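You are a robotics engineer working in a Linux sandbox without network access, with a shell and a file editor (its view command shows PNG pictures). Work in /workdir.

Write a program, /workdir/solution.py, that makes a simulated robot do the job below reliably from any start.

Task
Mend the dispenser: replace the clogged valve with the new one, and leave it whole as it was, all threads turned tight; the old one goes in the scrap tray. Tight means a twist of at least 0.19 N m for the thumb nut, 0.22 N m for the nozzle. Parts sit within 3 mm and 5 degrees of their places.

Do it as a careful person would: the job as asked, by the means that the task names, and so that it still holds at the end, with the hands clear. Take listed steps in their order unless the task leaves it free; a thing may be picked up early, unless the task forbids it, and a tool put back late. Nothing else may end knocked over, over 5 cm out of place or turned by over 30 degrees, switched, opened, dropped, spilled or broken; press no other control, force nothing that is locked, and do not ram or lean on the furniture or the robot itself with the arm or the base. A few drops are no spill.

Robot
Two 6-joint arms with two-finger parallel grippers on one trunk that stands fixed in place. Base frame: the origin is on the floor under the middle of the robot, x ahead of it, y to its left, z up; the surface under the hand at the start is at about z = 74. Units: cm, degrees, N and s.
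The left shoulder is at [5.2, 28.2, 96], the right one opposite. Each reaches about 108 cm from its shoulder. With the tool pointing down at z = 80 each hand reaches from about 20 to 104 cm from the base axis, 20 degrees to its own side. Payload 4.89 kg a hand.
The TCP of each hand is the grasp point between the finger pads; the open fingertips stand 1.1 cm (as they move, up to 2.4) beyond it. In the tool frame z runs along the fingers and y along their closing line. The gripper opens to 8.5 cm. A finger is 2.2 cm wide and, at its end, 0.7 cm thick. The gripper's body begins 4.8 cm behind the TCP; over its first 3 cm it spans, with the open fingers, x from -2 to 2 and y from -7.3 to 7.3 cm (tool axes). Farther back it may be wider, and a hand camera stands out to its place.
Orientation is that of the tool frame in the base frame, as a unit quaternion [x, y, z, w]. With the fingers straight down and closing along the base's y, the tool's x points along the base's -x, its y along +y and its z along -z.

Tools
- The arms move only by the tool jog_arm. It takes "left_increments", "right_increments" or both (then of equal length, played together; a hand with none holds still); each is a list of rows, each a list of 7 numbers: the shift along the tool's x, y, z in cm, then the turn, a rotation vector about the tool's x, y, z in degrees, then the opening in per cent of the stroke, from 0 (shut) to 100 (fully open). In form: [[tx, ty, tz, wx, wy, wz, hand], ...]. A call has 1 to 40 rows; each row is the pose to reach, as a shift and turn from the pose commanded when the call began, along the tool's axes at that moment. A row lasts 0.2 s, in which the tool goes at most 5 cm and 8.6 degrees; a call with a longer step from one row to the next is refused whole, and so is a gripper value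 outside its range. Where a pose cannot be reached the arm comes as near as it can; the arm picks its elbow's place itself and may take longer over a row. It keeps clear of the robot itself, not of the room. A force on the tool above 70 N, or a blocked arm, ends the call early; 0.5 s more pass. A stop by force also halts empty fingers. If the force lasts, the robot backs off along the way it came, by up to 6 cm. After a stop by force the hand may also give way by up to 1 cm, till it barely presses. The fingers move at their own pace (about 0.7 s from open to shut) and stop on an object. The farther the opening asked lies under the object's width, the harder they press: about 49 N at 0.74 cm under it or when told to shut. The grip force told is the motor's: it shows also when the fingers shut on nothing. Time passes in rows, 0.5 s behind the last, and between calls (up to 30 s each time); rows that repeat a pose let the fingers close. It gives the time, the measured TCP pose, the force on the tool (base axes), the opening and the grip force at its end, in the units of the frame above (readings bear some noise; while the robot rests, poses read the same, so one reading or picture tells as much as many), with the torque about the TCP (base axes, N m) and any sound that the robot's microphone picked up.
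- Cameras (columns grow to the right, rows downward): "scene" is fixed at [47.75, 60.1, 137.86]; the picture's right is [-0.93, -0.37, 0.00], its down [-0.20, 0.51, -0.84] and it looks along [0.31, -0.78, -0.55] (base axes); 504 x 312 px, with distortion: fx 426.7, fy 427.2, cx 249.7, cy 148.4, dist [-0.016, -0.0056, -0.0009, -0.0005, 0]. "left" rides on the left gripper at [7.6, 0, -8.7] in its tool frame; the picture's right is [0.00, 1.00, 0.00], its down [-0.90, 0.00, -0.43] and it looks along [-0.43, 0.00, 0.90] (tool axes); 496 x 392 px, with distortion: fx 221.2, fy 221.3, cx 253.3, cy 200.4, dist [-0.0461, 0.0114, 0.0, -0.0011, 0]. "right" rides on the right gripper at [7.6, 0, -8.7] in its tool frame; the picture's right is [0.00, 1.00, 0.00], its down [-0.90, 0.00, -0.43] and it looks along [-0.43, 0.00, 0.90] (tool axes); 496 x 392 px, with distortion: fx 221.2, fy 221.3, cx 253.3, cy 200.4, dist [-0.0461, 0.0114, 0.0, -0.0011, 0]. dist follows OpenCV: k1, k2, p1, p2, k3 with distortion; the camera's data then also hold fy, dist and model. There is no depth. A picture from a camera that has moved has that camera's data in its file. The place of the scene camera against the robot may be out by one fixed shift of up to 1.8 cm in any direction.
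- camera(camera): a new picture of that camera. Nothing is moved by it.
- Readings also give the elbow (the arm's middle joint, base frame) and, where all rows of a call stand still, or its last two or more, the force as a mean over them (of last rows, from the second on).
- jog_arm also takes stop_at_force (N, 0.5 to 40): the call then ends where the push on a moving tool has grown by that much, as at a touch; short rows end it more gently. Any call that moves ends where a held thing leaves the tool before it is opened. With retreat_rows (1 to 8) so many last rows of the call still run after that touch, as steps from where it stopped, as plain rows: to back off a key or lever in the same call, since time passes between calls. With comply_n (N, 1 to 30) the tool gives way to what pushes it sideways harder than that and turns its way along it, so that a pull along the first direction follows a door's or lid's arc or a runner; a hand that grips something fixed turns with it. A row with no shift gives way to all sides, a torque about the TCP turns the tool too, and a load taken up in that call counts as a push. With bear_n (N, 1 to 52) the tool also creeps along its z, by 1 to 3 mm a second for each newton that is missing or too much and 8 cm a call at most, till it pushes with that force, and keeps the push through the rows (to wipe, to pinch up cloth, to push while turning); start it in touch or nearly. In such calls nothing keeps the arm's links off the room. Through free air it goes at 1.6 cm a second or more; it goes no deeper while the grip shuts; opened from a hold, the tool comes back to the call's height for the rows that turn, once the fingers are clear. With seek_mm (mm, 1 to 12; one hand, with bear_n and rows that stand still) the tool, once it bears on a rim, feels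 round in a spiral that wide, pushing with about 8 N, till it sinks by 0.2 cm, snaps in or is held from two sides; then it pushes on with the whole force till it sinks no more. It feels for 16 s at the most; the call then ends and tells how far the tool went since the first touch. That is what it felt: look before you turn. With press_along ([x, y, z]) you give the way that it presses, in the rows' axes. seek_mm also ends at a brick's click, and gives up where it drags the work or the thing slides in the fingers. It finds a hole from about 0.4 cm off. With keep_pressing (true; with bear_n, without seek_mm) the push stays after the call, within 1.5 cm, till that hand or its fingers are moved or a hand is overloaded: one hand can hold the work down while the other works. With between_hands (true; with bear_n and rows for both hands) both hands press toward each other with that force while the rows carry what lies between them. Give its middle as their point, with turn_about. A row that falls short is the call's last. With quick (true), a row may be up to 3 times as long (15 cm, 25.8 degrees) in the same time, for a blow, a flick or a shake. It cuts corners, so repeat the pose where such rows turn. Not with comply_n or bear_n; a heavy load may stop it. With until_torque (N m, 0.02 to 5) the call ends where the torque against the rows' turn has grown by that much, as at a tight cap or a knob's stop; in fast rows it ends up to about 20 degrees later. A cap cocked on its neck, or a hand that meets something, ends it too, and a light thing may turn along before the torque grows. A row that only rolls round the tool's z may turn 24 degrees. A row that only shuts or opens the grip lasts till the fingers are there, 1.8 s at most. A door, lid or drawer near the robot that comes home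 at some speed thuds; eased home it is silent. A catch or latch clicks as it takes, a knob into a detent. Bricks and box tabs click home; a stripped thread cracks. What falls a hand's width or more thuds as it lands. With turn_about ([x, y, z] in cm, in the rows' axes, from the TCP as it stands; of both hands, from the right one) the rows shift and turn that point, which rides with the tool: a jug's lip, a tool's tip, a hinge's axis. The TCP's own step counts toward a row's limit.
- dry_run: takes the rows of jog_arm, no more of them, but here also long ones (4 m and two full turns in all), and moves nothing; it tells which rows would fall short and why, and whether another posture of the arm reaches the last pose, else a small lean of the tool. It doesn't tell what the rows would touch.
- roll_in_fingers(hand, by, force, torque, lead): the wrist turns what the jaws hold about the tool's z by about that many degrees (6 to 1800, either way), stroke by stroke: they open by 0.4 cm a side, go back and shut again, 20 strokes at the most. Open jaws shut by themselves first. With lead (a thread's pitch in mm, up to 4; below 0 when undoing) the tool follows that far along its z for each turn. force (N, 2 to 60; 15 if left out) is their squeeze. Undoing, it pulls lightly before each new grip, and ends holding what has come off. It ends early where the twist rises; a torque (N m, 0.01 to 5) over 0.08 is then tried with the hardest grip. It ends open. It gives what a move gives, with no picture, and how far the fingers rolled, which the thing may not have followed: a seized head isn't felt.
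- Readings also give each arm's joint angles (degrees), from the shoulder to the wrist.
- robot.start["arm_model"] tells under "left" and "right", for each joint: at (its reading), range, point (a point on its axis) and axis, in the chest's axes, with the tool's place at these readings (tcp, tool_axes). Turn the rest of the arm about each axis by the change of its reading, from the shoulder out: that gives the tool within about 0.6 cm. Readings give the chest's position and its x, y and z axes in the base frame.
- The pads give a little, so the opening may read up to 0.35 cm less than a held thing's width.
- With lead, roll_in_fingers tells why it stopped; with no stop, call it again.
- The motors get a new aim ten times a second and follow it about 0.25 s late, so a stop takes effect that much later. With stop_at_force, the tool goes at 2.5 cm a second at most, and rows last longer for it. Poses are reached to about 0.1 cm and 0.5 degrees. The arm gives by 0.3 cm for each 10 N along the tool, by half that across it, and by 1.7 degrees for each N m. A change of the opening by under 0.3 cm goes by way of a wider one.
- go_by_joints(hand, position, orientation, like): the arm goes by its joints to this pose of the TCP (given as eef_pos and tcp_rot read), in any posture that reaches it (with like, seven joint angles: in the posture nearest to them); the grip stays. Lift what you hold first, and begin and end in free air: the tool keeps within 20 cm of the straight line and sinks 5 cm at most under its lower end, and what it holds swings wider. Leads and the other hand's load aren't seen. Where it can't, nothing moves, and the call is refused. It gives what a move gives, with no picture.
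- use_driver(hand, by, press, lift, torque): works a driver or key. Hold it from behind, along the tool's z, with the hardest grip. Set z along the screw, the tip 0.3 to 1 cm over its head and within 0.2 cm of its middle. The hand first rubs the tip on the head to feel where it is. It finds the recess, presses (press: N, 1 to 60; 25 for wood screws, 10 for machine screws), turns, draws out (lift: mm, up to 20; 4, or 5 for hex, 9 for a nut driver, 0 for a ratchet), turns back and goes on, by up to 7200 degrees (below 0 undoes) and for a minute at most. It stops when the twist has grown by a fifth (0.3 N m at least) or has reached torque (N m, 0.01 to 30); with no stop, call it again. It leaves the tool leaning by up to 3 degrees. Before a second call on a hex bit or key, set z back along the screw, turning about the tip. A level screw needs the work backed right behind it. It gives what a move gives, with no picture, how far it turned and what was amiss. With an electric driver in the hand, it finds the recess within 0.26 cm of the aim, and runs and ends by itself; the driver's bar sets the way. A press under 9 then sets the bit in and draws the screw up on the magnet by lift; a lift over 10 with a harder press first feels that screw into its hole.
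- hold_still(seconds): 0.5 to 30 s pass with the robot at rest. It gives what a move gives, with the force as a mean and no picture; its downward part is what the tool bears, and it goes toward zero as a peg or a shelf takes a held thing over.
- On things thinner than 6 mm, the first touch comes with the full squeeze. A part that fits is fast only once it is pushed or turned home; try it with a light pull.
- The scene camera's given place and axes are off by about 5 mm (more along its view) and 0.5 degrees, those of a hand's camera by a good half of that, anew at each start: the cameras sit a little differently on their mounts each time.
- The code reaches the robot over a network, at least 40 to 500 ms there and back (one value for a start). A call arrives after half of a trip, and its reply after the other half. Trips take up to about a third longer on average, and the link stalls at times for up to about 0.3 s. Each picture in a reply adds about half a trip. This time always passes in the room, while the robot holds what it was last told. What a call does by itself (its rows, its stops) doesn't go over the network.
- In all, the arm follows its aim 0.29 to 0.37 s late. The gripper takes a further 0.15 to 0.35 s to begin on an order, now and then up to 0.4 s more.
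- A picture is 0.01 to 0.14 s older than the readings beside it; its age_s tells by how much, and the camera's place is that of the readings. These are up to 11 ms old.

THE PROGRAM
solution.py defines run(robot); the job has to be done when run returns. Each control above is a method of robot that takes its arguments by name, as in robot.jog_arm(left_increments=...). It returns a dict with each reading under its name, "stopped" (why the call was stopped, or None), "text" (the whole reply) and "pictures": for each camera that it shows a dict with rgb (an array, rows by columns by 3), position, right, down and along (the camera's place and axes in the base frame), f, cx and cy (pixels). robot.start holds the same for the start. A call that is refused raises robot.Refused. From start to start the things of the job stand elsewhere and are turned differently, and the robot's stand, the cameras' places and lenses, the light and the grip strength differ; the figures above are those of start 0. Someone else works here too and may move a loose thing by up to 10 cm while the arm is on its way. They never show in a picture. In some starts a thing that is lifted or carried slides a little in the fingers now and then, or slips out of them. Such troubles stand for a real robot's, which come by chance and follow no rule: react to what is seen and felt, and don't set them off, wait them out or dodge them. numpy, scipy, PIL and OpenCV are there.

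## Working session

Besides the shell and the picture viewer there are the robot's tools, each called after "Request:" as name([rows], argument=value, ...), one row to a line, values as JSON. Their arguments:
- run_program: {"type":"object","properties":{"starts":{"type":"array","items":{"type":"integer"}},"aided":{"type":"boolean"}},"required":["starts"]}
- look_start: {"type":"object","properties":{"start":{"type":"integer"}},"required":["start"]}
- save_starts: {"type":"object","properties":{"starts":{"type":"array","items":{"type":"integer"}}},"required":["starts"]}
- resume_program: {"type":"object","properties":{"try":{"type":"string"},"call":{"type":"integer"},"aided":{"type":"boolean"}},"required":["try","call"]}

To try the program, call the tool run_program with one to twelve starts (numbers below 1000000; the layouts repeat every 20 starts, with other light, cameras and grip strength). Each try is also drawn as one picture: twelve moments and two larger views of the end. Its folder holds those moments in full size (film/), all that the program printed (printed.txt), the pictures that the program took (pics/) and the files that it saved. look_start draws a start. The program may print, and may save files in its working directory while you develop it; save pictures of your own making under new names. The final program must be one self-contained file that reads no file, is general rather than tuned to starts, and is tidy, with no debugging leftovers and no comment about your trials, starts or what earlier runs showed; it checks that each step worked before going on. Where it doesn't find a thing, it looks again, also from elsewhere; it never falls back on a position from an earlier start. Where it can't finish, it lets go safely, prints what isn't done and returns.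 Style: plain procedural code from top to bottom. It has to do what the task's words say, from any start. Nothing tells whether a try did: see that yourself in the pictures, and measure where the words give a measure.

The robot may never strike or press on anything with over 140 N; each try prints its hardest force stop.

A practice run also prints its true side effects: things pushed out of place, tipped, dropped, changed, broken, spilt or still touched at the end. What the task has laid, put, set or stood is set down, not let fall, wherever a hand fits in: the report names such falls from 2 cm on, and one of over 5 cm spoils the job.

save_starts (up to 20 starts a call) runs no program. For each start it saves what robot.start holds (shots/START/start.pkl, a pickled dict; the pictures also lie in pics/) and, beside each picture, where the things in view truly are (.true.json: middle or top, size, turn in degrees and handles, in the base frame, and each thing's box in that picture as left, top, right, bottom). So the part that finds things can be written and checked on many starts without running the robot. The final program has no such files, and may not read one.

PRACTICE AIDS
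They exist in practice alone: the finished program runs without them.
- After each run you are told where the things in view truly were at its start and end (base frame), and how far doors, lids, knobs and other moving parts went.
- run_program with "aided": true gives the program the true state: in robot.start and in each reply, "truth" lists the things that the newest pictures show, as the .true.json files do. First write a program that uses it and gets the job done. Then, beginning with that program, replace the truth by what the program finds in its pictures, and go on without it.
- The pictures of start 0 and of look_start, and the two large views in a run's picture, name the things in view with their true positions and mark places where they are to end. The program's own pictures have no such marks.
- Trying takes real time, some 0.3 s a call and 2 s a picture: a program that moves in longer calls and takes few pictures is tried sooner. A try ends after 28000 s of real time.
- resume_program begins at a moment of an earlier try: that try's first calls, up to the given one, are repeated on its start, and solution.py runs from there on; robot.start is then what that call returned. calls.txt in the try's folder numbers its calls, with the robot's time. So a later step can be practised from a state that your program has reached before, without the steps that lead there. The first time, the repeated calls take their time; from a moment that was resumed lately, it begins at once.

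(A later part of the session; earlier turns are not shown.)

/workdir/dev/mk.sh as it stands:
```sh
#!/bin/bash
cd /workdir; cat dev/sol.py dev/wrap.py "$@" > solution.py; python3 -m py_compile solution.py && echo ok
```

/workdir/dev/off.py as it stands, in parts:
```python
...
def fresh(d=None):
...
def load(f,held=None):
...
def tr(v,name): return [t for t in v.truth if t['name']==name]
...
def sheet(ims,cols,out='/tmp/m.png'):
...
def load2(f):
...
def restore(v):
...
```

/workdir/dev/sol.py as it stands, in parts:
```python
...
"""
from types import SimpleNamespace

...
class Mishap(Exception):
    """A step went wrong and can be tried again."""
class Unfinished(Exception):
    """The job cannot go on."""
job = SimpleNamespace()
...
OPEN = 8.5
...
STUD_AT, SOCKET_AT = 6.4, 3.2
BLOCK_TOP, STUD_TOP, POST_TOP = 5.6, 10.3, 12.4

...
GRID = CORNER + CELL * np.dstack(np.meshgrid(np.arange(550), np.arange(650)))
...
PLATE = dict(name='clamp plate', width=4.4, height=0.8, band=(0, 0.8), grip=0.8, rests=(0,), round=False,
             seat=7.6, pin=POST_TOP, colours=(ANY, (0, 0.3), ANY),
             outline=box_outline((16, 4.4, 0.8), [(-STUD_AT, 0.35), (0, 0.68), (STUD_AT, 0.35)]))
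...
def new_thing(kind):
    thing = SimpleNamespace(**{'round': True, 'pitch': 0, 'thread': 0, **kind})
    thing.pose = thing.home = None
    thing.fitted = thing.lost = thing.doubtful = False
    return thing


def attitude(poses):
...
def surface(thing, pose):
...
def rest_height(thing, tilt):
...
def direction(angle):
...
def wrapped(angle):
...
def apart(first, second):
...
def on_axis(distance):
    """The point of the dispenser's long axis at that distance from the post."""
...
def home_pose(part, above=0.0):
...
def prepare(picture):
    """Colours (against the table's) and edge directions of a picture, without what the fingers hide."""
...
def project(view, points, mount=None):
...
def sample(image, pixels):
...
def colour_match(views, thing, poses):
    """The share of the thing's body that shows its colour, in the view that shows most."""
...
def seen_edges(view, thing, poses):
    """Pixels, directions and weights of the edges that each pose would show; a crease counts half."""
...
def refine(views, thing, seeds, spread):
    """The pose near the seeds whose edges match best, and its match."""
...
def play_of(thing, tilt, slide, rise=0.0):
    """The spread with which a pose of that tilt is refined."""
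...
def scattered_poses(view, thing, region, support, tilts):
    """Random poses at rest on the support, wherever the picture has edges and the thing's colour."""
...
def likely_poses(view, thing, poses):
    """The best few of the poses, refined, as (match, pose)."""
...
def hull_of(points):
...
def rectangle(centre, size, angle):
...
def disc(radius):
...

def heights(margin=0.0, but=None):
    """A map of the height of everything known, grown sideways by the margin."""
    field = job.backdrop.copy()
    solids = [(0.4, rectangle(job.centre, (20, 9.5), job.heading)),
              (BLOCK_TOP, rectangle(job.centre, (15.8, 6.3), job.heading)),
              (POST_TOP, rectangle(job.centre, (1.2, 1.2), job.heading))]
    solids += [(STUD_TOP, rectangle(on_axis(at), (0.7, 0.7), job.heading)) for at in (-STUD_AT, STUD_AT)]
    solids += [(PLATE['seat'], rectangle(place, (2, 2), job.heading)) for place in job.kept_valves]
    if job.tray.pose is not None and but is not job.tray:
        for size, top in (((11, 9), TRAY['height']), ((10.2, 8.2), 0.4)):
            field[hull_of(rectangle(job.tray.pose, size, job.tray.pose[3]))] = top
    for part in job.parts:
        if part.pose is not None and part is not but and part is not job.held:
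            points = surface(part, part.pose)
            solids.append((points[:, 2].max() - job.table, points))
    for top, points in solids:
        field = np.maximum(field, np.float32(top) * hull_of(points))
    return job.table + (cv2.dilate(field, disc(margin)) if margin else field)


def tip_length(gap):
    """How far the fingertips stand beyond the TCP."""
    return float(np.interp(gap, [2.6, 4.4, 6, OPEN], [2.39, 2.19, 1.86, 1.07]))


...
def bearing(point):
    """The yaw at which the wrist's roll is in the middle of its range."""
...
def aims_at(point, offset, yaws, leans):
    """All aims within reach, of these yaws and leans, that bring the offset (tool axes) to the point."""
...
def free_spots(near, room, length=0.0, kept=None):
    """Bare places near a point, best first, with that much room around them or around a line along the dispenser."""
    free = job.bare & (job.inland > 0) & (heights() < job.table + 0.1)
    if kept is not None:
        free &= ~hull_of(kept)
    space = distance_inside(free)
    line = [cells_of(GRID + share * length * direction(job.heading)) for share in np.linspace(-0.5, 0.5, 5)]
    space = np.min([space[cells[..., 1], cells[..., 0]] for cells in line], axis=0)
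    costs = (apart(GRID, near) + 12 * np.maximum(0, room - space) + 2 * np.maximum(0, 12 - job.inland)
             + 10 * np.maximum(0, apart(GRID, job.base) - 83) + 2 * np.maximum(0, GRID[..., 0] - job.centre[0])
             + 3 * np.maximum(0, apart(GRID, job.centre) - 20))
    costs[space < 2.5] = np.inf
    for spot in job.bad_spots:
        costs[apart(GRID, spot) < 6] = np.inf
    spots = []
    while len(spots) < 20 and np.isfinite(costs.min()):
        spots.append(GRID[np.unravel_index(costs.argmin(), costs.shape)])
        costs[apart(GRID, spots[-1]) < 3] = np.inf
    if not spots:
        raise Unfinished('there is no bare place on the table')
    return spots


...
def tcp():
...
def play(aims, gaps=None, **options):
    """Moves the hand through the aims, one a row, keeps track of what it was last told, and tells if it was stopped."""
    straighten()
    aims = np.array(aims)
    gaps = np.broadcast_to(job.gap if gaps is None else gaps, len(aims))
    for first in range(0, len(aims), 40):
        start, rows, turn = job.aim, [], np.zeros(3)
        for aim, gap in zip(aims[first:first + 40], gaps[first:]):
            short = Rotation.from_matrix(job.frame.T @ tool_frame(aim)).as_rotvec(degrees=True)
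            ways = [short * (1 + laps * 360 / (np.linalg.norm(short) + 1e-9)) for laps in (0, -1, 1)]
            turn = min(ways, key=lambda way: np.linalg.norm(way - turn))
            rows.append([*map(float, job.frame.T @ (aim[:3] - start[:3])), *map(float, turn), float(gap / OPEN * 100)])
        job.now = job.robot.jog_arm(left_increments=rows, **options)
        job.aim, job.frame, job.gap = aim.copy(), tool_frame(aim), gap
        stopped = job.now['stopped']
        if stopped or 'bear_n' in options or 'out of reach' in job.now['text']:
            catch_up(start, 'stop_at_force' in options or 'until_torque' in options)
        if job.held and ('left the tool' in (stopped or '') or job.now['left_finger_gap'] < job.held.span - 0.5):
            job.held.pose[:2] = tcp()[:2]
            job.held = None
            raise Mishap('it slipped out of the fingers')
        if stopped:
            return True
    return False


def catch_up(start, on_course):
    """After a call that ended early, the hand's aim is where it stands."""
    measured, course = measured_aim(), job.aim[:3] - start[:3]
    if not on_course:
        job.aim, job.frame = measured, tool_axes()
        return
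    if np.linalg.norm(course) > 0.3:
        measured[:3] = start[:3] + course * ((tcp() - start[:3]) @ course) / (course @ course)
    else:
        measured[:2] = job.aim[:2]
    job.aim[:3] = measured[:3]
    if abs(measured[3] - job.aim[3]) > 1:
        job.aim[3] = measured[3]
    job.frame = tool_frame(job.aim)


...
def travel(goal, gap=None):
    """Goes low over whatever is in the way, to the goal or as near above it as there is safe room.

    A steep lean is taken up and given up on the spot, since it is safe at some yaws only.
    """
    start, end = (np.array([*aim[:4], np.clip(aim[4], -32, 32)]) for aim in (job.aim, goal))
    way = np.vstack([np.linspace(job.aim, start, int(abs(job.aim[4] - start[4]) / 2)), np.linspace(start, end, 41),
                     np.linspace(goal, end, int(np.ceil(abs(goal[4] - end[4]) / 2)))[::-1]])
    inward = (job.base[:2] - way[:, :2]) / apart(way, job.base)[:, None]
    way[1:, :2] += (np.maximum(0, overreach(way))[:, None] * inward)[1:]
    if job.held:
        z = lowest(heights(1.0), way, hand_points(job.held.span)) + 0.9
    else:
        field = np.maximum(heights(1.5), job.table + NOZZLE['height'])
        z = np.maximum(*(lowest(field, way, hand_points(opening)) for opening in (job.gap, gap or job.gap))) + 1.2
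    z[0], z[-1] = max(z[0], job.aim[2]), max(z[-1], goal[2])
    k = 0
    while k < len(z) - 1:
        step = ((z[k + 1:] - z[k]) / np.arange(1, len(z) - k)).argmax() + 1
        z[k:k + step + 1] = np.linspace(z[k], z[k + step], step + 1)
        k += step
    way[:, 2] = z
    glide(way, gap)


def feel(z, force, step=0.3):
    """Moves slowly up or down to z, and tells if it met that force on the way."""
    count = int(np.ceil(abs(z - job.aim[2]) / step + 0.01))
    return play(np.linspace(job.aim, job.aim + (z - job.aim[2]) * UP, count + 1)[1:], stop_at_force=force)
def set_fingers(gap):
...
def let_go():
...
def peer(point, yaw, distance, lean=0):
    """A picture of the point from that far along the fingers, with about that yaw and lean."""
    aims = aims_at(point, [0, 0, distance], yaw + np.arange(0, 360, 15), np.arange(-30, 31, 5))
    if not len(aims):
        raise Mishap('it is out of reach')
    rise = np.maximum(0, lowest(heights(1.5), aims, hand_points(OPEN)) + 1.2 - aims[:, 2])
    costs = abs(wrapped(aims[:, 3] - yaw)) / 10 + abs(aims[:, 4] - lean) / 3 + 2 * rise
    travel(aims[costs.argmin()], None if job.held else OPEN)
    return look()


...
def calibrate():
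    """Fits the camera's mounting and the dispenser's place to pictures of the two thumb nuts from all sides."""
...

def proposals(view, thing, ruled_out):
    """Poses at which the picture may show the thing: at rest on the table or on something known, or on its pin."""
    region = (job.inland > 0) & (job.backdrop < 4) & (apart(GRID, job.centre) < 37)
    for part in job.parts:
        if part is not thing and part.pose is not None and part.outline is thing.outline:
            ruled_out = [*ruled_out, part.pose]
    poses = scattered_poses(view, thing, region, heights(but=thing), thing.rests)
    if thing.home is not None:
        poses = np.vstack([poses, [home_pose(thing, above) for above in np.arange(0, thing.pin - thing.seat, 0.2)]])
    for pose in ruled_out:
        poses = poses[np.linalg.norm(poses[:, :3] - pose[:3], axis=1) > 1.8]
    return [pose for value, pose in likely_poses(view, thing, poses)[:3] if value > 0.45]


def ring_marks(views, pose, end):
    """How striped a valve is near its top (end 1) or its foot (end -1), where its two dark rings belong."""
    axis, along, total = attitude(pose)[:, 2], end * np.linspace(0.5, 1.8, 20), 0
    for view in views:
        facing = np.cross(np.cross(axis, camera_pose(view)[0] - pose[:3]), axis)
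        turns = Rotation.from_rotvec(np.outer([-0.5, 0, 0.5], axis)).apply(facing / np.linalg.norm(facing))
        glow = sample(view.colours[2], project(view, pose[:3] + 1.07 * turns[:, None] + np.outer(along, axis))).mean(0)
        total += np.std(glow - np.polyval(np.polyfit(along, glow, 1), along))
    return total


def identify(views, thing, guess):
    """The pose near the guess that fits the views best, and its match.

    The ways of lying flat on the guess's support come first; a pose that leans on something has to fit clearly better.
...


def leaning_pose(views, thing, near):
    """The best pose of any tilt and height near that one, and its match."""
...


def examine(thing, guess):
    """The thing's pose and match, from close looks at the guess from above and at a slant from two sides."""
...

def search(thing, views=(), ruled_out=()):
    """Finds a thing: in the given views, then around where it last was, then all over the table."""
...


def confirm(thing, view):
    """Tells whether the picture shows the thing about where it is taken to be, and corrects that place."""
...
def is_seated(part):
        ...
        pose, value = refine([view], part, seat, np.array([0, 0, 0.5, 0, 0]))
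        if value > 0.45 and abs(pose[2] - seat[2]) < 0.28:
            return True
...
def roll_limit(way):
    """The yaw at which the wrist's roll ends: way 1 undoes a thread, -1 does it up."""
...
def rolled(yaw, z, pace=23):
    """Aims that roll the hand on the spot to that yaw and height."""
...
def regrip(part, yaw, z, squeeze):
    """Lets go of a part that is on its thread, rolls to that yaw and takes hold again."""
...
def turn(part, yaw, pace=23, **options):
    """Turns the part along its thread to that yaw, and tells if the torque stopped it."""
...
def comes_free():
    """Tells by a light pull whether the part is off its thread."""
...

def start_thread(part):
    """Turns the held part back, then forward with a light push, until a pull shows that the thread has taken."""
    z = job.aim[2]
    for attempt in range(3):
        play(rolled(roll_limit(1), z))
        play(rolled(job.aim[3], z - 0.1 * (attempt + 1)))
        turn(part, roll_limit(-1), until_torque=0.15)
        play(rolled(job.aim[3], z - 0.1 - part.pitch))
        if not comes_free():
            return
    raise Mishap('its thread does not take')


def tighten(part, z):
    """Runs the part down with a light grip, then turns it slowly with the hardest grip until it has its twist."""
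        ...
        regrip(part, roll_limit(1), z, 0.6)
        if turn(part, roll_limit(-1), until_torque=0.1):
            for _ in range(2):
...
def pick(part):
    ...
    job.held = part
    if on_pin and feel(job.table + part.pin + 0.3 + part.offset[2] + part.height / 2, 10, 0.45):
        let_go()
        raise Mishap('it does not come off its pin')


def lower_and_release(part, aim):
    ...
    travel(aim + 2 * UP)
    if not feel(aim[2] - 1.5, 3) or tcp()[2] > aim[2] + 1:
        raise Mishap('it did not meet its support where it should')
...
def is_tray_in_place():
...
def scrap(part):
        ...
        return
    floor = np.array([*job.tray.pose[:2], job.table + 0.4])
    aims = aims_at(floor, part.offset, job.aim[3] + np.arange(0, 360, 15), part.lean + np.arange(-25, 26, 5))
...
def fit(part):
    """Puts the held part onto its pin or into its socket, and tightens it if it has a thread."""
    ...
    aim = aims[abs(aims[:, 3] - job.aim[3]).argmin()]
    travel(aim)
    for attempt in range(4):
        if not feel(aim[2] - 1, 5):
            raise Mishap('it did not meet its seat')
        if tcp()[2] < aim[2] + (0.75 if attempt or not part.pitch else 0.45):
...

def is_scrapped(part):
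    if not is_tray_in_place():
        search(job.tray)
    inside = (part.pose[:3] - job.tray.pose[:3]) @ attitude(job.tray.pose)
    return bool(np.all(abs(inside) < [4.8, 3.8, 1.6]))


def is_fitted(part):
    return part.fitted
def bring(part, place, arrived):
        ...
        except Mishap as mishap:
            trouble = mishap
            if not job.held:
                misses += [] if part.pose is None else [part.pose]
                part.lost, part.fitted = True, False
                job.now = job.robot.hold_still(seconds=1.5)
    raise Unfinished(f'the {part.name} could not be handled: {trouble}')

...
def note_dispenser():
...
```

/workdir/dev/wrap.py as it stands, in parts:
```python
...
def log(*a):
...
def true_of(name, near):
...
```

```bash
cd /workdir && python3 - <<'E'
import pickle,glob,numpy as np
seen=set()
for f in sorted(glob.glob('runs/0[12][90]_start*/s*examine*.pkl')):
    D=pickle.load(open(f,'rb')); c=D['state']['centre']; h=np.radians(D['state']['heading'])
    for t in D['truth']:
        if 'foot_top_z' in t and 74.15<t['foot_top_z'][0]<75.2 and t['name'] not in('scrap tray','leaflet') and 'plug' not in t['name']:
            k=(f.split('/')[1],t['name'],tuple(np.round(t['centre'])))
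            if k in seen: continue
            seen.add(k); d=np.array(t['centre'][:2])-c
            print(k[0],t['name'],t['centre'],t['foot_top_z'],t['tilt'],'along %.1f across %.1f'%(d@[np.cos(h),np.sin(h)],d@[-np.sin(h),np.cos(h)]))
E
ls runs/020_start103 | grep -E "^[gs]0[6-9]"
```

```text
019_start0 clogged valve [83.5, -15.9, 76.5] [74.4, 78.6] 0 along -15.9 across -10.5
019_start1 clogged valve [85.5, -6.5, 76.5] [74.4, 78.6] 0 along -11.4 across -12.6
019_start12 clogged valve [59.1, -18.3, 76.5] [74.4, 78.6] 0 along -18.3 across -1.2
019_start18 clogged valve [87.2, -5.1, 76.5] [74.4, 78.6] 0 along -20.0 across -14.3
019_start19 clogged valve [71.6, -9.0, 76.5] [74.4, 78.6] 0 along -19.0 across -3.5
019_start9 clogged valve [69.9, -18.7, 76.5] [74.4, 78.6] 0 along -18.7 across -2.0
020_start100 clogged valve [83.4, -16.0, 76.5] [74.4, 78.6] 0 along -16.0 across -10.4
020_start102 clogged valve [62.5, -7.9, 76.5] [74.4, 78.6] 0 along -17.9 across 5.4
020_start103 thumb nut [76.1, 9.6, 75.3] [74.6, 76.1] 180 along 9.6 across -3.1
020_start104 clogged valve [73.2, -8.5, 76.5] [74.4, 78.6] 0 along -18.5 across -0.1
020_start105 clogged valve [85.2, -9.7, 76.5] [74.4, 78.6] 0 along -19.7 across -7.3
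020_start107 clogged valve [72.7, -23.7, 76.5] [74.4, 78.6] 0 along -23.7 across -4.7
020_start109 clogged valve [69.9, -18.5, 76.5] [74.4, 78.6] 0 along -18.5 across -1.9
020_start110 clogged valve [85.7, -15.1, 76.5] [74.4, 78.6] 0 along -20.1 across -7.7
020_start111 clogged valve [64.1, -20.9, 76.5] [74.4, 78.6] 0 along -20.9 across -1.1
g090.pkl
s090_look-peer-search.pkl
s092_look-peer-examine.pkl
s094_look-peer-examine.pkl
s096_look-peer-examine.pkl
```

```bash
cd /workdir && cat > dev/o9.py <<'E'
from off import *
fresh(); ims=[]
for f in ['runs/020_start103/s090_look-peer-search.pkl']+sorted(glob.glob('runs/020_start103/s*calibrate.pkl'))[:1]:
    v=load2('runs/020_start103/s090_look-peer-search.pkl') if not ims else v
    D=pickle.load(open(f,'rb')); v=prepare(D['pic'])
    for z in (74.6,79.6):
        a,b=np.meshgrid(np.arange(-14,14,.05),np.arange(-8,8,.05))
        P=job.centre+a[...,None]*direction(job.heading)+b[...,None]*direction(job.heading+90)
        im=sample(v.picture['rgb'],project(v,np.dstack([P,np.full(a.shape,z)]))).astype(np.uint8)[...,::-1].copy()
        w,h=(20,9.5) if z<75 else (15.8,6.3)
        cv2.rectangle(im,(int((14-w/2)*20),int((8-h/2)*20)),(int((14+w/2)*20),int((8+h/2)*20)),(0,0,255),1)
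        ims.append(im)
sheet(ims,2)
E
python3 dev/o9.py
```

```text
(no output)
```

View /tmp/m.png

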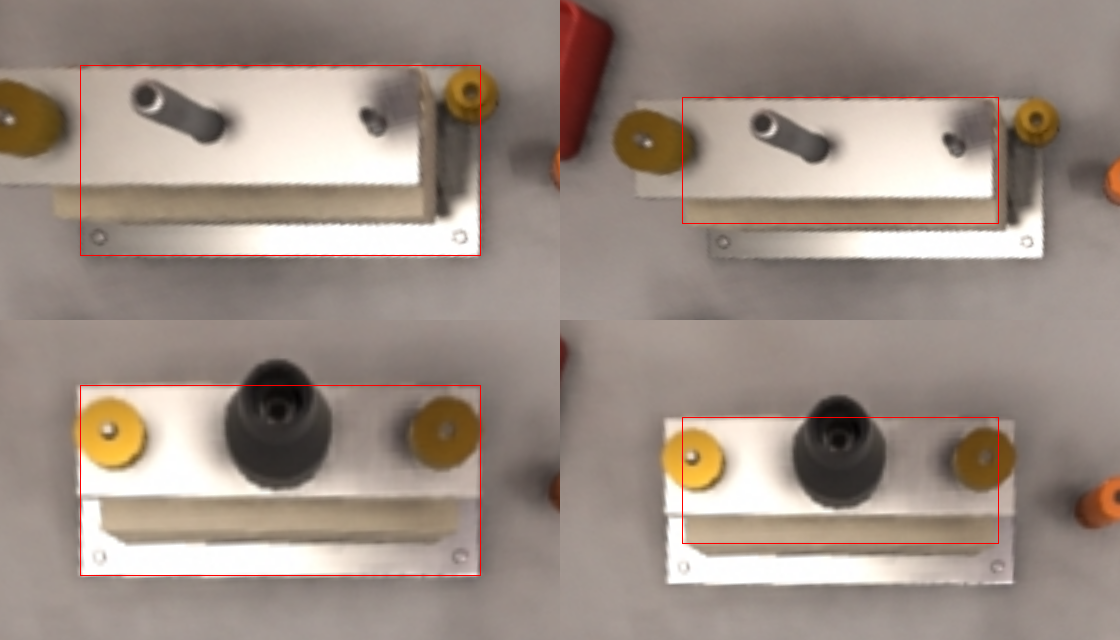

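```bash
cd /workdir && cp dev/sol.py dev/sol_020.py && python3 - <<'E'
import re
s=open('dev/sol.py').read()
def rep(a,b,n=1):
    global s
    assert s.count(a)==n,(s.count(a),a)
    s=s.replace(a,b)

# --- supports
a=s.index('def heights(margin'); b=s.index('def tip_length')
s=s[:a]+'''def stamped(solids):
    """A map of the height above the table of solids, each given as its top and its points."""
    return np.max([np.float32(top) * hull_of(points) for top, points in solids], axis=0)


def solids_of(parts, but):
    shapes = [surface(part, part.pose) for part in parts
              if part.pose is not None and part is not but and part is not job.held]
    return [(points[:, 2].max() - job.table, points) for points in shapes]


def supports(but=None):
    """A map of the height of the flat things that a part can lie on."""
    solids = [(BASE_TOP, rectangle(job.centre, (20, 9.5), job.heading)),
              (BLOCK_TOP, rectangle(job.centre, (15.8, 6.3), job.heading)), *solids_of([job.plate], but)]
    if job.tray.pose is not None and but is not job.tray:
        solids.append((TRAY_FLOOR, rectangle(job.tray.pose, (10.2, 8.2), job.tray.pose[3])))
    return job.table + stamped(solids)


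def heights(margin=0.0, but=None):
    """A map of the height of everything known, grown sideways by the margin."""
    solids = [(POST_TOP, rectangle(job.centre, (1.2, 1.2), job.heading)), *solids_of(job.parts, but)]
    solids += [(STUD_TOP, rectangle(on_axis(at), (0.7, 0.7), job.heading)) for at in (-STUD_AT, STUD_AT)]
    solids += [(PLATE['seat'], rectangle(place, (2, 2), job.heading)) for place in job.kept_valves]
    field = np.maximum(stamped(solids), job.backdrop)
    if job.tray.pose is not None:
        outer, inner = (hull_of(rectangle(job.tray.pose, size, job.tray.pose[3])) for size in ((11, 9), (10.2, 8.2)))
        field = np.maximum(field, np.float32(job.tray.height) * (outer & ~inner))
    field = np.maximum(job.table + field, supports(but))
    return cv2.dilate(field, disc(margin)) if margin else field


'''+s[b:]
rep('BLOCK_TOP, STUD_TOP, POST_TOP = 5.6, 10.3, 12.4','BASE_TOP, BLOCK_TOP, STUD_TOP, POST_TOP = 0.6, 5.6, 10.3, 12.4\nTRAY_FLOOR = 0.4')
rep("floor = np.array([*job.tray.pose[:2], job.table + 0.4])","floor = np.array([*job.tray.pose[:2], job.table + TRAY_FLOOR])")

# --- peer gets as near as it can
rep('''    """A picture of the point from that far along the fingers, with about that yaw and lean."""
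    aims = aims_at(point, [0, 0, distance], yaw + np.arange(0, 360, 15), np.arange(-30, 31, 5))
    if not len(aims):
        raise Mishap('it is out of reach')
''','''    """A picture of the point from that far along the fingers, with about that yaw and lean, as reach allows."""
    for short in range(0, 60, 3):
        nearer = point - [*(short * direction(bearing(point))), 0]
        aims = aims_at(nearer, [0, 0, distance], yaw + np.arange(0, 360, 15), np.arange(-30, 31, 5))
        if len(aims):
            break
''')

# --- proposals, search
a=s.index('def proposals'); b=s.index('def ring_marks')
s=s[:a]+'''def proposals(view, thing, ruled_out):
    """Poses at which the picture may show the thing: at rest on the table or on something flat, or on its pin."""
    region = (job.inland > 0) & (job.backdrop < 4) & (apart(GRID, job.centre) < 37)
    poses = scattered_poses(view, thing, region, supports(thing), thing.rests)
    if thing.home is not None:
        poses = np.vstack([poses, [home_pose(thing, above) for above in np.arange(0, thing.pin - thing.seat, 0.2)]])
    for pose in ruled_out:
        poses = poses[np.linalg.norm(poses[:, :3] - pose[:3], axis=1) > 1.8]
    return [pose for value, pose in likely_poses(view, thing, poses)[:3] if value > 0.45]


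'''+s[b:]
open('dev/sol.py','w').write(s)
E
cat > dev/o10.py <<'E'
# all examine triples: hypotheses with value and length
from off import *
def shown(views,th,pose):
    t=0
    for v in views:
        px,du,dv,w=seen_edges(v,th,pose[None]); t+=(w*np.hypot(du,dv)).sum()
    return t
out=[]
for d in sorted(glob.glob('runs/020_start*'))[int(sys.argv[1])::2]:
    fresh(); fs=sorted(glob.glob(d+'/s*examine*.pkl'))
    for g in sorted(glob.glob(d+'/g*.pkl')):
        G=pickle.load(open(g,'rb')); n=int(g[-7:-4])
        if G['name']=='scrap tray': continue
        ff=[f for f in fs if n<int(f.split('/')[-1][1:4])<=n+9][:3]
        if len(ff)<3: continue
        vs=[load2(f) for f in ff]; v=vs[1]; restore(v); guess=G['guess']
        th=[p for p in job.parts if p.name==G['name'] and p.pose is None]
        if not th: continue
        th=th[0]; th.home=G['home']
        T=[t for w in vs for t in tr(w,th.name) if np.linalg.norm(np.array(t['centre'])-guess[:3])<2]
        if not T: continue
        t=T[0]
        foot=guess[2]-rest_height(th,guess[4])
        if th.home is not None and apart(guess,th.home)<.3 and foot>job.table+th.seat-.1: continue
        feet=[h for h in np.unique(supports(th)[apart(GRID,guess)<1.5]) if abs(h-foot)<1]
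        H=[]
        for ft in feet:
          for tilt in th.rests:
            turns=np.arange(0,360,20) if th.round and tilt%180 else [0]
            seeds=np.array([[*guess[:2],ft+rest_height(th,tilt),guess[3]+a,tilt] for a in turns])
            p=refine(vs,th,seeds,play_of(th,tilt,0.5))[0]
            p,val=refine(vs,th,p,play_of(th,tilt,0.12,0.04)/[1,1,1,2,1]); H.append((val,shown(vs,th,p),p))
        if not H: print('nofeet',d,n,th.name,guess,t['centre']); continue
        p,val=leaning_pose(vs,th,max(H,key=lambda h:h[0])[2])
        out.append(dict(d=d[-3:],n=n,name=th.name,t=t,H=H,L=(val,shown(vs,th,p),p)))
pickle.dump(out,open('/tmp/o10_%s.pkl'%sys.argv[1],'wb'))
E
(OMP_NUM_THREADS=1 python3 dev/o10.py 0 & OMP_NUM_THREADS=1 python3 dev/o10.py 1; wait) 2>&1 | tail -20
cat > dev/o11.py <<'E'
import pickle,numpy as np
np.set_printoptions(suppress=True,precision=1)
R=pickle.load(open('/tmp/o10_0.pkl','rb'))+pickle.load(open('/tmp/o10_1.pkl','rb'))
for r in sorted(R,key=lambda r:(r['name'],r['t']['tilt'])):
    t=r['t']; 
    if 'valve' in r['name'] and t['tilt']==0: continue
    ok=lambda h: abs(h[2][4]-t['tilt'])<12 and abs(h[2][2]-t['centre'][2])<.35
    good=[h for h in r['H'] if ok(h)]; bad=[h for h in r['H'] if not ok(h)]
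    ev=lambda h:(h[0]-.35)*h[1]
    g=max(good,key=lambda h:h[0]) if good else None; b=max(bad,key=ev) if bad else None
    print(r['d'],r['n'],'%-9s t%3d z%.1f'%(r['name'][:9],t['tilt'],t['centre'][2]),'good %.2f ev %.2f'%(g[0],ev(g)) if g else 'NO GOOD         ','| bad t%3d %.2f ev %.2f'%(b[2][4],b[0],ev(b)) if b else '','| lean t%3d z%.1f %.2f ev %.2f'%(r['L'][2][4],r['L'][2][2],r['L'][0],ev(r['L'])))
E
python3 dev/o11.py
```

```text
nofeet runs/020_start101 171 thumb nut [ 68.22  19.63  76.25 147.69   0.  ] [69.3, 19.8, 74.7]
nofeet runs/020_start103 260 thumb nut [72.43 -5.29 84.64 84.43  0.  ] [73.0, -6.4, 83.1]
nofeet runs/020_start103 280 thumb nut [  73.8    -6.21   84.64 -157.95    0.  ] [73.0, -6.4, 83.1]
nofeet runs/020_start109 232 thumb nut [ 58.38 -12.61  76.24 135.65   0.  ] [58.8, -13.4, 74.7]
nofeet runs/020_start109 291 thumb nut [67.47 -5.29 84.64 95.1   0.  ] [68.0, -6.4, 83.1]
nofeet runs/020_start111 250 thumb nut [ 58.02  19.98  76.21 113.58   0.  ] [58.3, 21.0, 74.7]
100 203 clamp pla t  0 z74.4 good 1.16 ev 64.27  | lean t  0 z74.3 1.16 ev 64.27
100 251 clamp pla t172 z74.8 NO GOOD          | bad t  0 1.01 ev 51.92 | lean t  0 z74.8 1.20 ev 66.72
100 276 clamp pla t180 z74.4 NO GOOD          | bad t  0 1.06 ev 56.00 | lean t  0 z74.4 1.06 ev 56.11
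101 245 clamp pla t180 z74.4 NO GOOD          | bad t  0 1.36 ev 79.03 | lean t  0 z74.4 1.36 ev 79.03
101 260 clamp pla t180 z74.4 NO GOOD          | bad t  0 1.30 ev 74.56 | lean t  0 z74.3 1.30 ev 74.72
101 198 clogged v t 82 z80.6 good 0.77 ev 17.13 | bad t  0 0.26 ev -3.76 | lean t 99 z80.6 1.01 ev 26.59
101 218 clogged v t 90 z75.5 good 0.95 ev 23.97 | bad t  0 0.15 ev -8.38 | lean t 98 z75.7 0.98 ev 26.17
103 151 clogged v t 90 z75.5 good 0.72 ev 15.26 | bad t  0 0.19 ev -6.81 | lean t102 z75.7 0.69 ev 12.73
100 368 diffuser  t  0 z74.9 good 0.90 ev 23.89 | bad t180 0.58 ev 9.53 | lean t  0 z75.1 0.92 ev 24.38
101 376 diffuser  t  0 z83.3 good 0.87 ev 22.30 | bad t 90 0.43 ev 3.39 | lean t  0 z83.4 0.89 ev 23.40
105 385 diffuser  t  0 z74.9 good 0.98 ev 26.98 | bad t180 0.68 ev 13.34 | lean t  0 z75.0 0.99 ev 27.35
109 350 diffuser  t  0 z74.9 good 0.91 ev 24.02 | bad t180 0.63 ev 11.49 | lean t  1 z75.0 0.93 ev 25.10
111 337 diffuser  t  0 z74.9 good 1.10 ev 32.29 | bad t180 0.74 ev 16.06 | lean t  0 z75.0 1.12 ev 33.20
100 383 diffuser  t 35 z84.0 NO GOOD          | bad t 90 0.48 ev 5.17 | lean t 36 z84.1 0.70 ev 14.90
100 427 diffuser  t 38 z84.0 NO GOOD          | bad t 90 0.41 ev 2.40 | lean t 40 z84.0 0.69 ev 14.53
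100 479 diffuser  t 38 z84.0 NO GOOD          | bad t180 0.45 ev 4.07 | lean t 40 z84.0 0.69 ev 14.48
100 564 diffuser  t 38 z84.0 NO GOOD          | bad t180 0.42 ev 2.82 | lean t120 z83.8 0.60 ev 9.61
100 652 diffuser  t 38 z84.0 NO GOOD          | bad t180 0.40 ev 2.00 | lean t 38 z84.1 0.63 ev 12.00
100 737 diffuser  t 38 z84.0 NO GOOD          | bad t180 0.44 ev 3.69 | lean t119 z83.8 0.61 ev 10.15
105 369 diffuser  t 90 z75.4 good 1.00 ev 24.64 | bad t180 0.56 ev 8.41 | lean t 91 z75.4 1.00 ev 26.75
105 322 diffuser  t180 z74.9 good 0.90 ev 22.32 | bad t 90 0.56 ev 8.43 | lean t178 z75.0 0.95 ev 24.47
105 337 diffuser  t180 z74.9 good 1.00 ev 26.25 | bad t 90 0.52 ev 7.01 | lean t179 z75.0 1.05 ev 28.66
102 375 new valve t 90 z75.1 good 1.04 ev 28.61 | bad t  0 0.24 ev -4.66 | lean t 91 z75.1 1.04 ev 28.67
102 390 new valve t 90 z75.1 good 1.05 ev 27.82 | bad t  0 0.23 ev -4.96 | lean t 91 z75.1 1.05 ev 27.91
110 182 new valve t 90 z75.1 good 1.05 ev 28.71 | bad t  0 0.27 ev -3.14 | lean t 88 z75.1 1.05 ev 28.97
110 197 new valve t 90 z75.1 good 1.03 ev 27.98 | bad t  0 0.27 ev -3.33 | lean t 89 z75.1 1.03 ev 28.04
107 365 new valve t 90 z75.1 good 1.06 ev 29.26 | bad t  0 0.23 ev -4.83 | lean t 90 z75.1 1.05 ev 29.47
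107 381 new valve t 90 z75.1 good 1.15 ev 33.12 | bad t  0 0.22 ev -5.13 | lean t 90 z75.0 1.14 ev 33.34
107 394 new valve t 90 z75.1 good 1.14 ev 32.48 | bad t  0 0.22 ev -5.16 | lean t 90 z75.1 1.12 ev 32.55
100 65 nozzle    t  0 z76.9 good 0.98 ev 44.30 | bad t104 0.32 ev -1.73 | lean t  0 z76.8 0.99 ev 44.75
102 80 nozzle    t  0 z76.9 good 1.04 ev 48.15 | bad t180 0.35 ev 0.13 | lean t  0 z76.9 1.06 ev 49.57
101 397 nozzle    t  0 z76.9 good 1.22 ev 60.58 | bad t104 0.32 ev -2.29 | lean t  0 z76.9 1.23 ev 61.69
109 51 nozzle    t  0 z76.9 good 1.11 ev 53.35 | bad t104 0.36 ev 0.52 | lean t  0 z76.9 1.12 ev 53.86
100 49 nozzle    t 10 z77.2 good 0.56 ev 14.65 | bad t104 0.35 ev -0.18 | lean t 11 z77.1 0.94 ev 40.43
102 49 nozzle    t104 z75.8 good 1.02 ev 46.52 | bad t  0 0.29 ev -3.98 | lean t104 z75.8 1.02 ev 46.59
102 64 nozzle    t105 z75.8 good 1.04 ev 51.01 | bad t  0 0.26 ev -6.00 | lean t106 z75.7 1.12 ev 56.67
102 332 thumb nut t  0 z74.7 good 1.21 ev 27.85 | bad t180 0.73 ev 17.29 | lean t  1 z74.8 1.21 ev 27.86
101 332 thumb nut t  0 z74.7 good 1.44 ev 35.46 | bad t180 0.77 ev 19.59 | lean t  1 z74.7 1.45 ev 35.54
105 123 thumb nut t  0 z74.7 good 1.35 ev 32.50 | bad t180 0.61 ev 11.87 | lean t  1 z74.8 1.37 ev 32.81
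105 263 thumb nut t  0 z74.7 good 1.47 ev 36.37 | bad t180 0.69 ev 15.63 | lean t  0 z74.7 1.48 ev 36.45
105 278 thumb nut t  0 z74.7 good 1.47 ev 36.33 | bad t180 0.72 ev 17.17 | lean t  0 z74.7 1.50 ev 36.79
107 489 thumb nut t  0 z74.7 good 1.40 ev 33.89 | bad t180 0.71 ev 16.46 | lean t  0 z74.8 1.40 ev 33.68
109 247 thumb nut t  0 z74.7 good 1.34 ev 32.08 | bad t180 0.68 ev 14.98 | lean t  0 z74.7 1.35 ev 32.06
109 306 thumb nut t  0 z74.7 good 1.28 ev 29.87 | bad t180 0.69 ev 15.71 | lean t  0 z74.8 1.28 ev 29.97
111 290 thumb nut t  0 z74.7 good 1.35 ev 32.18 | bad t180 0.94 ev 27.10 | lean t  1 z74.7 1.36 ev 32.42
101 317 thumb nut t 90 z75.3 good 1.16 ev 28.25 | bad t  0 0.65 ev 9.55 | lean t 90 z75.2 1.16 ev 28.31
102 317 thumb nut t180 z74.7 good 0.93 ev 26.65 | bad t  0 0.92 ev 18.65 | lean t178 z74.8 0.94 ev 27.18
101 140 thumb nut t180 z74.7 good 1.10 ev 34.46 | bad t  0 0.91 ev 18.32 | lean t178 z74.8 1.13 ev 35.65
101 155 thumb nut t180 z74.7 good 1.09 ev 33.93 | bad t  0 0.93 ev 18.91 | lean t178 z74.8 1.12 ev 35.46
103 90 thumb nut t180 z75.3 good 0.96 ev 27.96 | bad t  0 1.05 ev 22.62 | lean t  0 z74.9 1.06 ev 23.12
```

```bash
cd /workdir && python3 - <<'E'
s=open('dev/sol.py').read()
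def rep(a,b,n=1):
    global s
    assert s.count(a)==n,(s.count(a),a)
    s=s.replace(a,b)

a=s.index('def identify'); b=s.index('def leaning_pose')
s=s[:a]+'''def evidence(views, thing, pose, value):
    """A match weighed by the length of the edges that it explains."""
    shown = (seen_edges(view, thing, pose[None]) for view in views)
    return (value - 0.35) * sum((weight * np.hypot(du, dv)).sum() for _, du, dv, weight in shown)


def identify(views, thing, guess):
    """The pose near the guess that fits the views best, and its match.

    The ways of lying flat on a support come first; a pose that leans on something has to fit clearly better.
    """
    foot = guess[2] - rest_height(thing, guess[4])
    on_pin = thing.home is not None and apart(guess, thing.home) < 0.3 and foot > job.table + thing.seat - 0.1
    levels = [z for z in np.unique(supports(thing)[apart(GRID, guess) < 1.5]) if abs(z - foot) < 1]
    fits = []
    for z, tilt in [(foot, 0)] if on_pin else product(levels or [foot], thing.rests):
        turns = np.arange(0, 360, 20) if thing.round and tilt % 180 else [0]
        seeds = np.array([[*guess[:2], z + rest_height(thing, tilt), guess[3] + turn, tilt] for turn in turns])
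        pose = refine(views, thing, seeds, play_of(thing, tilt, 0.5, 0.5 * on_pin))[0]
        fits.append(refine(views, thing, pose, play_of(thing, tilt, 0.12, 0.04) / [1, 1, 1, 2, 1]))
    pose, value = max(fits, key=lambda fit: evidence(views, thing, *fit))
    if thing is not job.tray:
        leaning, leaning_value = leaning_pose(views, thing, pose)
        if leaning_value - 0.15 > value:
            pose, value = leaning, leaning_value - 0.15
    if thing is job.new_valve and ring_marks(views, pose, 1) > ring_marks(views, pose, -1) * (1 if pose[4] else 1.5):
        pose = np.array([*pose[:3], pose[3] + 180, 180 - pose[4]])
    return pose, value * min(1, 0.5 + colour_match(views, thing, pose[None])[0]) + 0.08 * on_pin


'''+s[b:]
rep('from types import SimpleNamespace','from itertools import product\nfrom types import SimpleNamespace')

a=s.index('def search'); b=s.index('def confirm')
s=s[:a]+'''def candidates(thing, views, ruled_out):
    """Examines where the thing may be: in the given views, then around where it last was, then all over the table."""
    last, thing.pose = job.centre if thing.pose is None else thing.pose[:2], None
    twins = [part.pose for part in job.parts if part.pose is not None and part.outline is thing.outline]
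    around = [(job.centre + shift, yaw) for shift, yaw in (((-10, 0), 0), ((9, 0), 150), ((-5, 20), -30),
                                                          ((-5, -20), 0), ((14, 18), -30), ((12, -18), -30))]
    around.sort(key=lambda vantage: apart(vantage[0], last))
    views, ruled_out = list(views), [*ruled_out, *twins]
    for place, yaw in [(last, bearing(last))] * (len(views) + 1) + around:
        view = views.pop(0) if views else peer(np.array([*place, job.table]), yaw, 23)
        for guess in proposals(view, thing, ruled_out):
            ruled_out.append(guess)
            pose, value = examine(thing, guess)
            if all(apart(pose, twin) > 1.5 for twin in twins):
                yield pose, value


def search(thing, views=(), ruled_out=()):
    """Finds a thing: the first clear match, or else the best fair one."""
    best = None, 0.45
    for found in candidates(thing, views, ruled_out):
        best = max(best, found, key=lambda fit: fit[1])
        if best[1] > 0.6:
            break
    if best[0] is None:
        raise Unfinished(f'the {thing.name} was not found')
    thing.pose, thing.lost = best[0], False


'''+s[b:]

# slips
rep('''        if job.held and ('left the tool' in (stopped or '') or job.now['left_finger_gap'] < job.held.span - 0.5):
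            job.held.pose[:2] = tcp()[:2]
            job.held = None
            raise Mishap('it slipped out of the fingers')
        if stopped:
            return True
    return False
''','''        if job.held:
            check_hold(job.held, 'left the tool' in (stopped or ''))
        if stopped:
            return True
    return False


def check_hold(part, gone):
    """Raises a mishap if the part has left the fingers, or has swung round between them."""
    span = job.now['left_finger_gap']
    if span < 0.5 or gone and span > part.span - 0.5:
        part.pose[:2], job.held = tcp()[:2], None
        raise Mishap('it slipped out of the fingers')
    if span < part.span - 0.5:
        part.span, part.lean, part.steady, part.ready = span, 0, False, False
        part.body = np.vstack([part.body, part.offset + [0, 0, np.ptp(part.body, axis=0).max() / 2]])
        raise Mishap('it swung round in the fingers')
''')
open('dev/sol.py','w').write(s)
E
grep -h -B3 -A6 -E "g (0\.[5-9]|1\.[0-9]+) .*left the tool" runs/0[12]*/log.txt | cut -c1-220 | head -60; grep -h "left the tool" runs/0[12]*/log.txt | sed -E 's/.* g ([0-9.]+) .*/\1/' | sort -n | uniq -c
```

```text
210 fingers 469.6 [ 45.08 -27.02  76.32] y-89 e [ 0.07 -0.04  0.01] F [0.3, -0.1, 0.3] Tz 0.01 g 4.38 38.8   
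211 fingers 470.9 [ 45.09 -27.02  76.32] y-89 e [ 0.08 -0.04  0.01] F [0.6, -0.1, 0.1] Tz -0.01 g 4.38 39.0   INHAND clamp plate [0.02 0.01 1.92] tilt 0 yaw 0
212 lift 472.4 [ 44.92 -26.98  77.82] y-89 e [-0.09 -0.    0.01] F [0.2, -0.4, -1.1] Tz -0.01 g 4.38 38.5   INHAND clamp plate [ 0.08 -0.02  1.92] tilt 0 yaw 0
213 lift 474.7 [ 45.   -26.86  92.88] y-89 e [-0.01  0.12  0.  ] F [-0.6, 0.3, -0.1] Tz -0.03 g 1.02 1.8 stopped in row 8 (left hand): the held thing left the tool; the commanded p ['heard: thud'] INHAND clamp plate [ 0.
   LOST clamp plate
214 still 476.3 [ 45.   -26.86  92.87] y-89 e [-0.01  0.12 -0.01] F [-1.0, -0.2, -0.5] Tz 0.01 g 0.0 31.4   
   LIES {'name': 'clamp plate', 'centre': [44.1, -26.9, 74.4], 'size': [16.0, 4.4, 0.8], 'yaw': -93.0, 'tilt': 0, 'foot_top_z': [74.0, 74.8]}
216 fingers 478.4 [ 45.   -26.86  92.87] y-89 e [-0.01  0.12 -0.01] F [0.2, 0.3, 0.8] Tz -0.01 g 5.86 0.2   
217 move 480.2 [ 44.97 -26.87  97.99] y-89 e [-0.04  0.11 -0.01] F [-0.5, 0.3, -0.2] Tz 0.04 g 5.86 0.1   
218 fingers 481.5 [ 44.97 -26.87  97.99] y-89 e [-0.03  0.08 -0.01] F [-0.7, -0.3, -1.1] Tz 0.0 g 8.5 0.1   
--
143 fingers 396.3 [68.02 -0.06 83.97] y-90 e [ 0.02 -0.04  0.06] F [-0.2, 0.4, 0.5] Tz -0.02 g 4.42 38.9   INHAND clamp plate [ 0.06 -0.01  1.97] tilt 0 yaw 0
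144 lift 400.1 [68.01  0.04 89.26] y-90 e [0.01 0.06 0.06] F [-0.2, 0.0, -1.6] Tz -0.02 g 4.42 38.6   INHAND clamp plate [ 0.06 -0.    1.96] tilt 0 yaw 0
145 lift 402.0 [67.96 -0.04 93.04] y-90 e [-0.04 -0.02  0.04] F [0.1, -0.3, -1.3] Tz -0.01 g 4.42 39.1   INHAND clamp plate [0.04 0.04 1.94] tilt 0 yaw 0
147 move 404.9 [ 61.13 -14.49  93.22] y-90 e [ 0.09 -0.04  0.21] F [0.6, 0.6, -0.3] Tz -0.01 g 1.64 2.1 stopped in row 9 (left hand): the held thing left the tool; the commanded p  INHAND clamp plate [ 1.14  1.57 18.41] 
   LOST clamp plate
148 still 406.7 [ 61.21 -14.45  93.24] y-90 e [ 0.17 -0.    0.23] F [0.6, 1.1, 0.0] Tz 0.01 g 0.01 31.3   
   LIES {'name': 'clamp plate', 'centre': [62.7, -13.4, 74.8], 'size': [16.0, 4.4, 0.8], 'yaw': -85.0, 'tilt': 177, 'foot_top_z': [74.0, 75.6]}
150 fingers 409.3 [ 61.21 -14.45  93.24] y-90 e [ 0.17 -0.    0.23] F [-0.3, 0.0, 0.4] Tz 0.0 g 5.93 0.0   
151 move 411.4 [ 61.21 -14.46  98.21] y-90 e [ 0.17 -0.01  0.21] F [0.0, 0.4, -0.4] Tz -0.02 g 5.93 0.1   
152 fingers 412.9 [ 61.21 -14.47  98.2 ] y-90 e [ 0.12 -0.02  0.14] F [1.1, 0.5, 0.3] Tz 0.03 g 8.53 0.0   
     13 0.0
      1 0.01
      3 0.02
      3 0.03
      1 0.04
      1 1.02
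      1 1.64
```

```bash
cd /workdir && python3 - <<'E'
s=open('dev/sol.py').read()
def rep(a,b,n=1):
    global s
    assert s.count(a)==n,(s.count(a),a)
    s=s.replace(a,b)
a=s.index('def check_hold'); b=s.index('def catch_up')
s=s[:a]+'''def check_hold(part):
    """Raises a mishap if the part has left the fingers, or has swung round between them."""
    span = job.now['left_finger_gap']
    if span > part.span - 0.5 and 'left the tool' not in (job.now['stopped'] or ''):
        return
    if span > 0.5 and job.now['left_finger_force'] > 15:
        part.span, part.lean = span, 0
        part.body = np.vstack([part.body, part.offset + [0, 0, np.ptp(part.body, axis=0).max() / 2]])
        raise Mishap('it swung round in the fingers')
    part.pose[:2], part.fell, job.held = tcp()[:2], True, None
    raise Mishap('it slipped out of the fingers')


'''+s[b:]
rep("check_hold(job.held, 'left the tool' in (stopped or ''))","check_hold(job.held)")
rep("thing.fitted = thing.lost = thing.doubtful = False","thing.fitted = thing.lost = thing.doubtful = thing.fell = False")

a=s.index('def start_thread'); b=s.index('def tighten')
s=s[:a]+'''def start_thread(part):
    """Turns the held part forward with a light push, until a pull shows that the thread has taken."""
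    z = job.aim[2]
    for attempt in range(3):
        play(rolled(job.aim[3], z - 0.1 * (attempt + 1)))
        turn(part, roll_limit(-1), until_torque=0.15)
        play(rolled(job.aim[3], z - 0.1 - part.pitch))
        if not comes_free():
            return
        play(rolled(roll_limit(1), job.aim[2]), until_torque=0.15)
    raise Mishap('its thread does not take')


'''+s[b:]
rep("if turn(part, roll_limit(-1), until_torque=0.1):","if turn(part, roll_limit(-1), 12, until_torque=0.1):")
rep('''    travel(aim)
    for attempt in range(4):''','''    travel(aim)
    if part.pitch:
        play(rolled(roll_limit(1), job.aim[2]))
    for attempt in range(4):''')
rep('''    if on_pin and feel(job.table + part.pin + 0.3 + part.offset[2] + part.height / 2, 10, 0.45):
        let_go()
        raise Mishap('it does not come off its pin')
''','''    clear = job.table + part.pin + 0.3 + part.offset[2] + part.height / 2 if on_pin else job.aim[2] + 0.8
    if feel(clear, 10, 0.45):
        let_go()
        raise Mishap('it does not lift')
''')
rep("if not feel(aim[2] - 1.5, 3) or tcp()[2] > aim[2] + 1:","if not feel(aim[2] - 8, 3) or tcp()[2] > aim[2] + 1:")
rep('''def is_scrapped(part):
    if not is_tray_in_place():
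        search(job.tray)
    inside = (part.pose[:3] - job.tray.pose[:3]) @ attitude(job.tray.pose)
    return bool(np.all(abs(inside) < [4.8, 3.8, 1.6]))
''','''def is_scrapped(part):
    """Tells whether the valve is in the tray; one that fell in gets one more try at being set down properly."""
    if not is_tray_in_place():
        search(job.tray)
    inside = (part.pose[:3] - job.tray.pose[:3]) @ attitude(job.tray.pose)
    fell, part.fell = part.fell, False
    return bool(np.all(abs(inside) < [4.8, 3.8, 1.6])) and not fell
''')
rep('''            trouble = mishap
            if not job.held:
                misses += [] if part.pose is None else [part.pose]
                part.lost, part.fitted = True, False
                job.now = job.robot.hold_still(seconds=1.5)
''','''            trouble, part.steady = mishap, False
            if not job.held:
                misses += [] if part.pose is None else [part.pose]
                part.lost, part.fitted = True, False
                set_fingers(min(OPEN, job.now['left_finger_gap'] + 1.2))
''')
rep("2 * np.maximum(0, 12 - job.inland)","2 * np.maximum(0, 14 - job.inland)")
open('dev/sol.py','w').write(s)
E
cat > dev/o12.py <<'E'
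# is_seated values for present and absent parts
from off import *
import collections
res=collections.defaultdict(list)
for d in sorted(glob.glob('runs/020_start*')):
    fresh()
    for f in sorted(glob.glob(d+'/s*isseated*.pkl')):
        v=load2(f); note_dispenser()
        for p in job.parts[:5]:
            seat=home_pose(p)
            u,w=project(v,seat[:3])
            if not(100<u<400 and 30<w<220): continue
            T=[t for t in tr(v,p.name) if apart(np.array(t['centre']),seat)<.5]
            if p.name=='diffuser' and [t for t in tr(v,'nozzle') if apart(np.array(t['centre']),seat)<.5]: continue
            pose,val=refine([v],p,seat,np.array([0,0,.5,0,0]))
            if T or abs(pose[2]-seat[2])<.28: res[p.name,bool(T)].append(round(val,2))
for k in sorted(res): print(k,sorted(res[k]))
E
python3 dev/o12.py
```

```text
('clamp plate', True) [0.34, 0.35]
```

```bash
cd /workdir && sed -i 's/if not(100<u<400 and 30<w<220): continue/if not(60<u<440 and 30<w<330): continue/' dev/o12.py && python3 dev/o12.py; ls runs/020_start104 | grep -i seated
```

```text
('clamp plate', True) [0.33, 0.34, 0.35, 0.35, 0.36, 0.36, 0.38, 0.38, 0.39, 0.45, 0.46, 0.46, 0.46, 0.47, 0.47, 0.48, 0.48, 0.5, 0.5, 0.51, 0.52, 0.54, 0.55, 0.57, 0.57, 0.57, 0.58, 0.58, 0.61, 0.61, 0.63, 0.63, 0.64, 0.64, 0.65, 0.67, 0.68, 0.69, 0.69, 0.72, 0.73, 0.75, 0.77, 0.77, 0.87]
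('diffuser', False) [0.15]
('diffuser', True) [0.49, 0.58, 0.6, 0.63, 0.63, 0.66, 0.66, 0.71]
('nozzle', False) [-0.03]
('nozzle', True) [1.08, 1.19, 1.2, 1.2, 1.21, 1.29, 1.32, 1.35]
('thumb nut', False) [-0.04, 0.0, 0.0, 0.0, 0.0, 0.0, 0.0, 0.0, 0.0, 0.0, 0.0]
('thumb nut', True) [0.24, 0.24, 0.26, 0.28, 0.28, 0.3, 0.33, 0.35, 0.37, 0.65, 0.66, 0.68, 0.71, 0.74, 0.75, 0.75, 0.76, 0.77, 0.77, 0.77, 0.78, 0.79, 0.8, 0.85, 0.87, 0.89, 0.95, 0.96, 0.96, 0.99, 1.01, 1.01, 1.01, 1.03, 1.04, 1.04, 1.06, 1.1, 1.13, 1.17, 1.19, 1.19, 1.23, 1.23, 1.24, 1.36, 1.38, 1.41, 1.41, 1.41, 1.42, 1.43, 1.44, 1.48, 1.49, 1.52, 1.53, 1.55, 1.57, 1.62]
s205_look-peer-isseated.pkl
s225_look-peer-isseated.pkl
s254_look-peer-isseated.pkl
s283_look-peer-isseated.pkl
s294_look-peer-isseated.pkl
s315_look-peer-isseated.pkl
```

```bash
cd /workdir && sed -i 's/if value > 0.45 and abs(pose\[2\] - seat\[2\]) < 0.28:/if value > 0.35 and abs(pose[2] - seat[2]) < 0.28:/' dev/sol.py && cat > dev/tw.py <<'E'

# ======== practice: the twist that was left, by creeping on
_tighten0 = tighten
def tighten(part, z):
    _tighten0(part, z)
    yaw0 = true_of(part.name, part.pose)['yaw']
    regrip(part, max(job.aim[3], roll_limit(-1) + 40), z, OPEN)
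    play([job.aim] * 4); out = []
    for k in range(16):
        out.append('%.2f/%d' % (job.now['left_ft_torque'][2], wrapped(true_of(part.name, part.pose)['yaw'] - yaw0)))
        if abs(job.now['left_ft_torque'][2]) > part.twist + 0.1: break
        play([job.aim - [0, 0, 0, 0.5, 0]] * 4)
    log('   TWIST', part.name, ' '.join(out))
E
dev/mk.sh dev/tw.py
```

```text
ok
```

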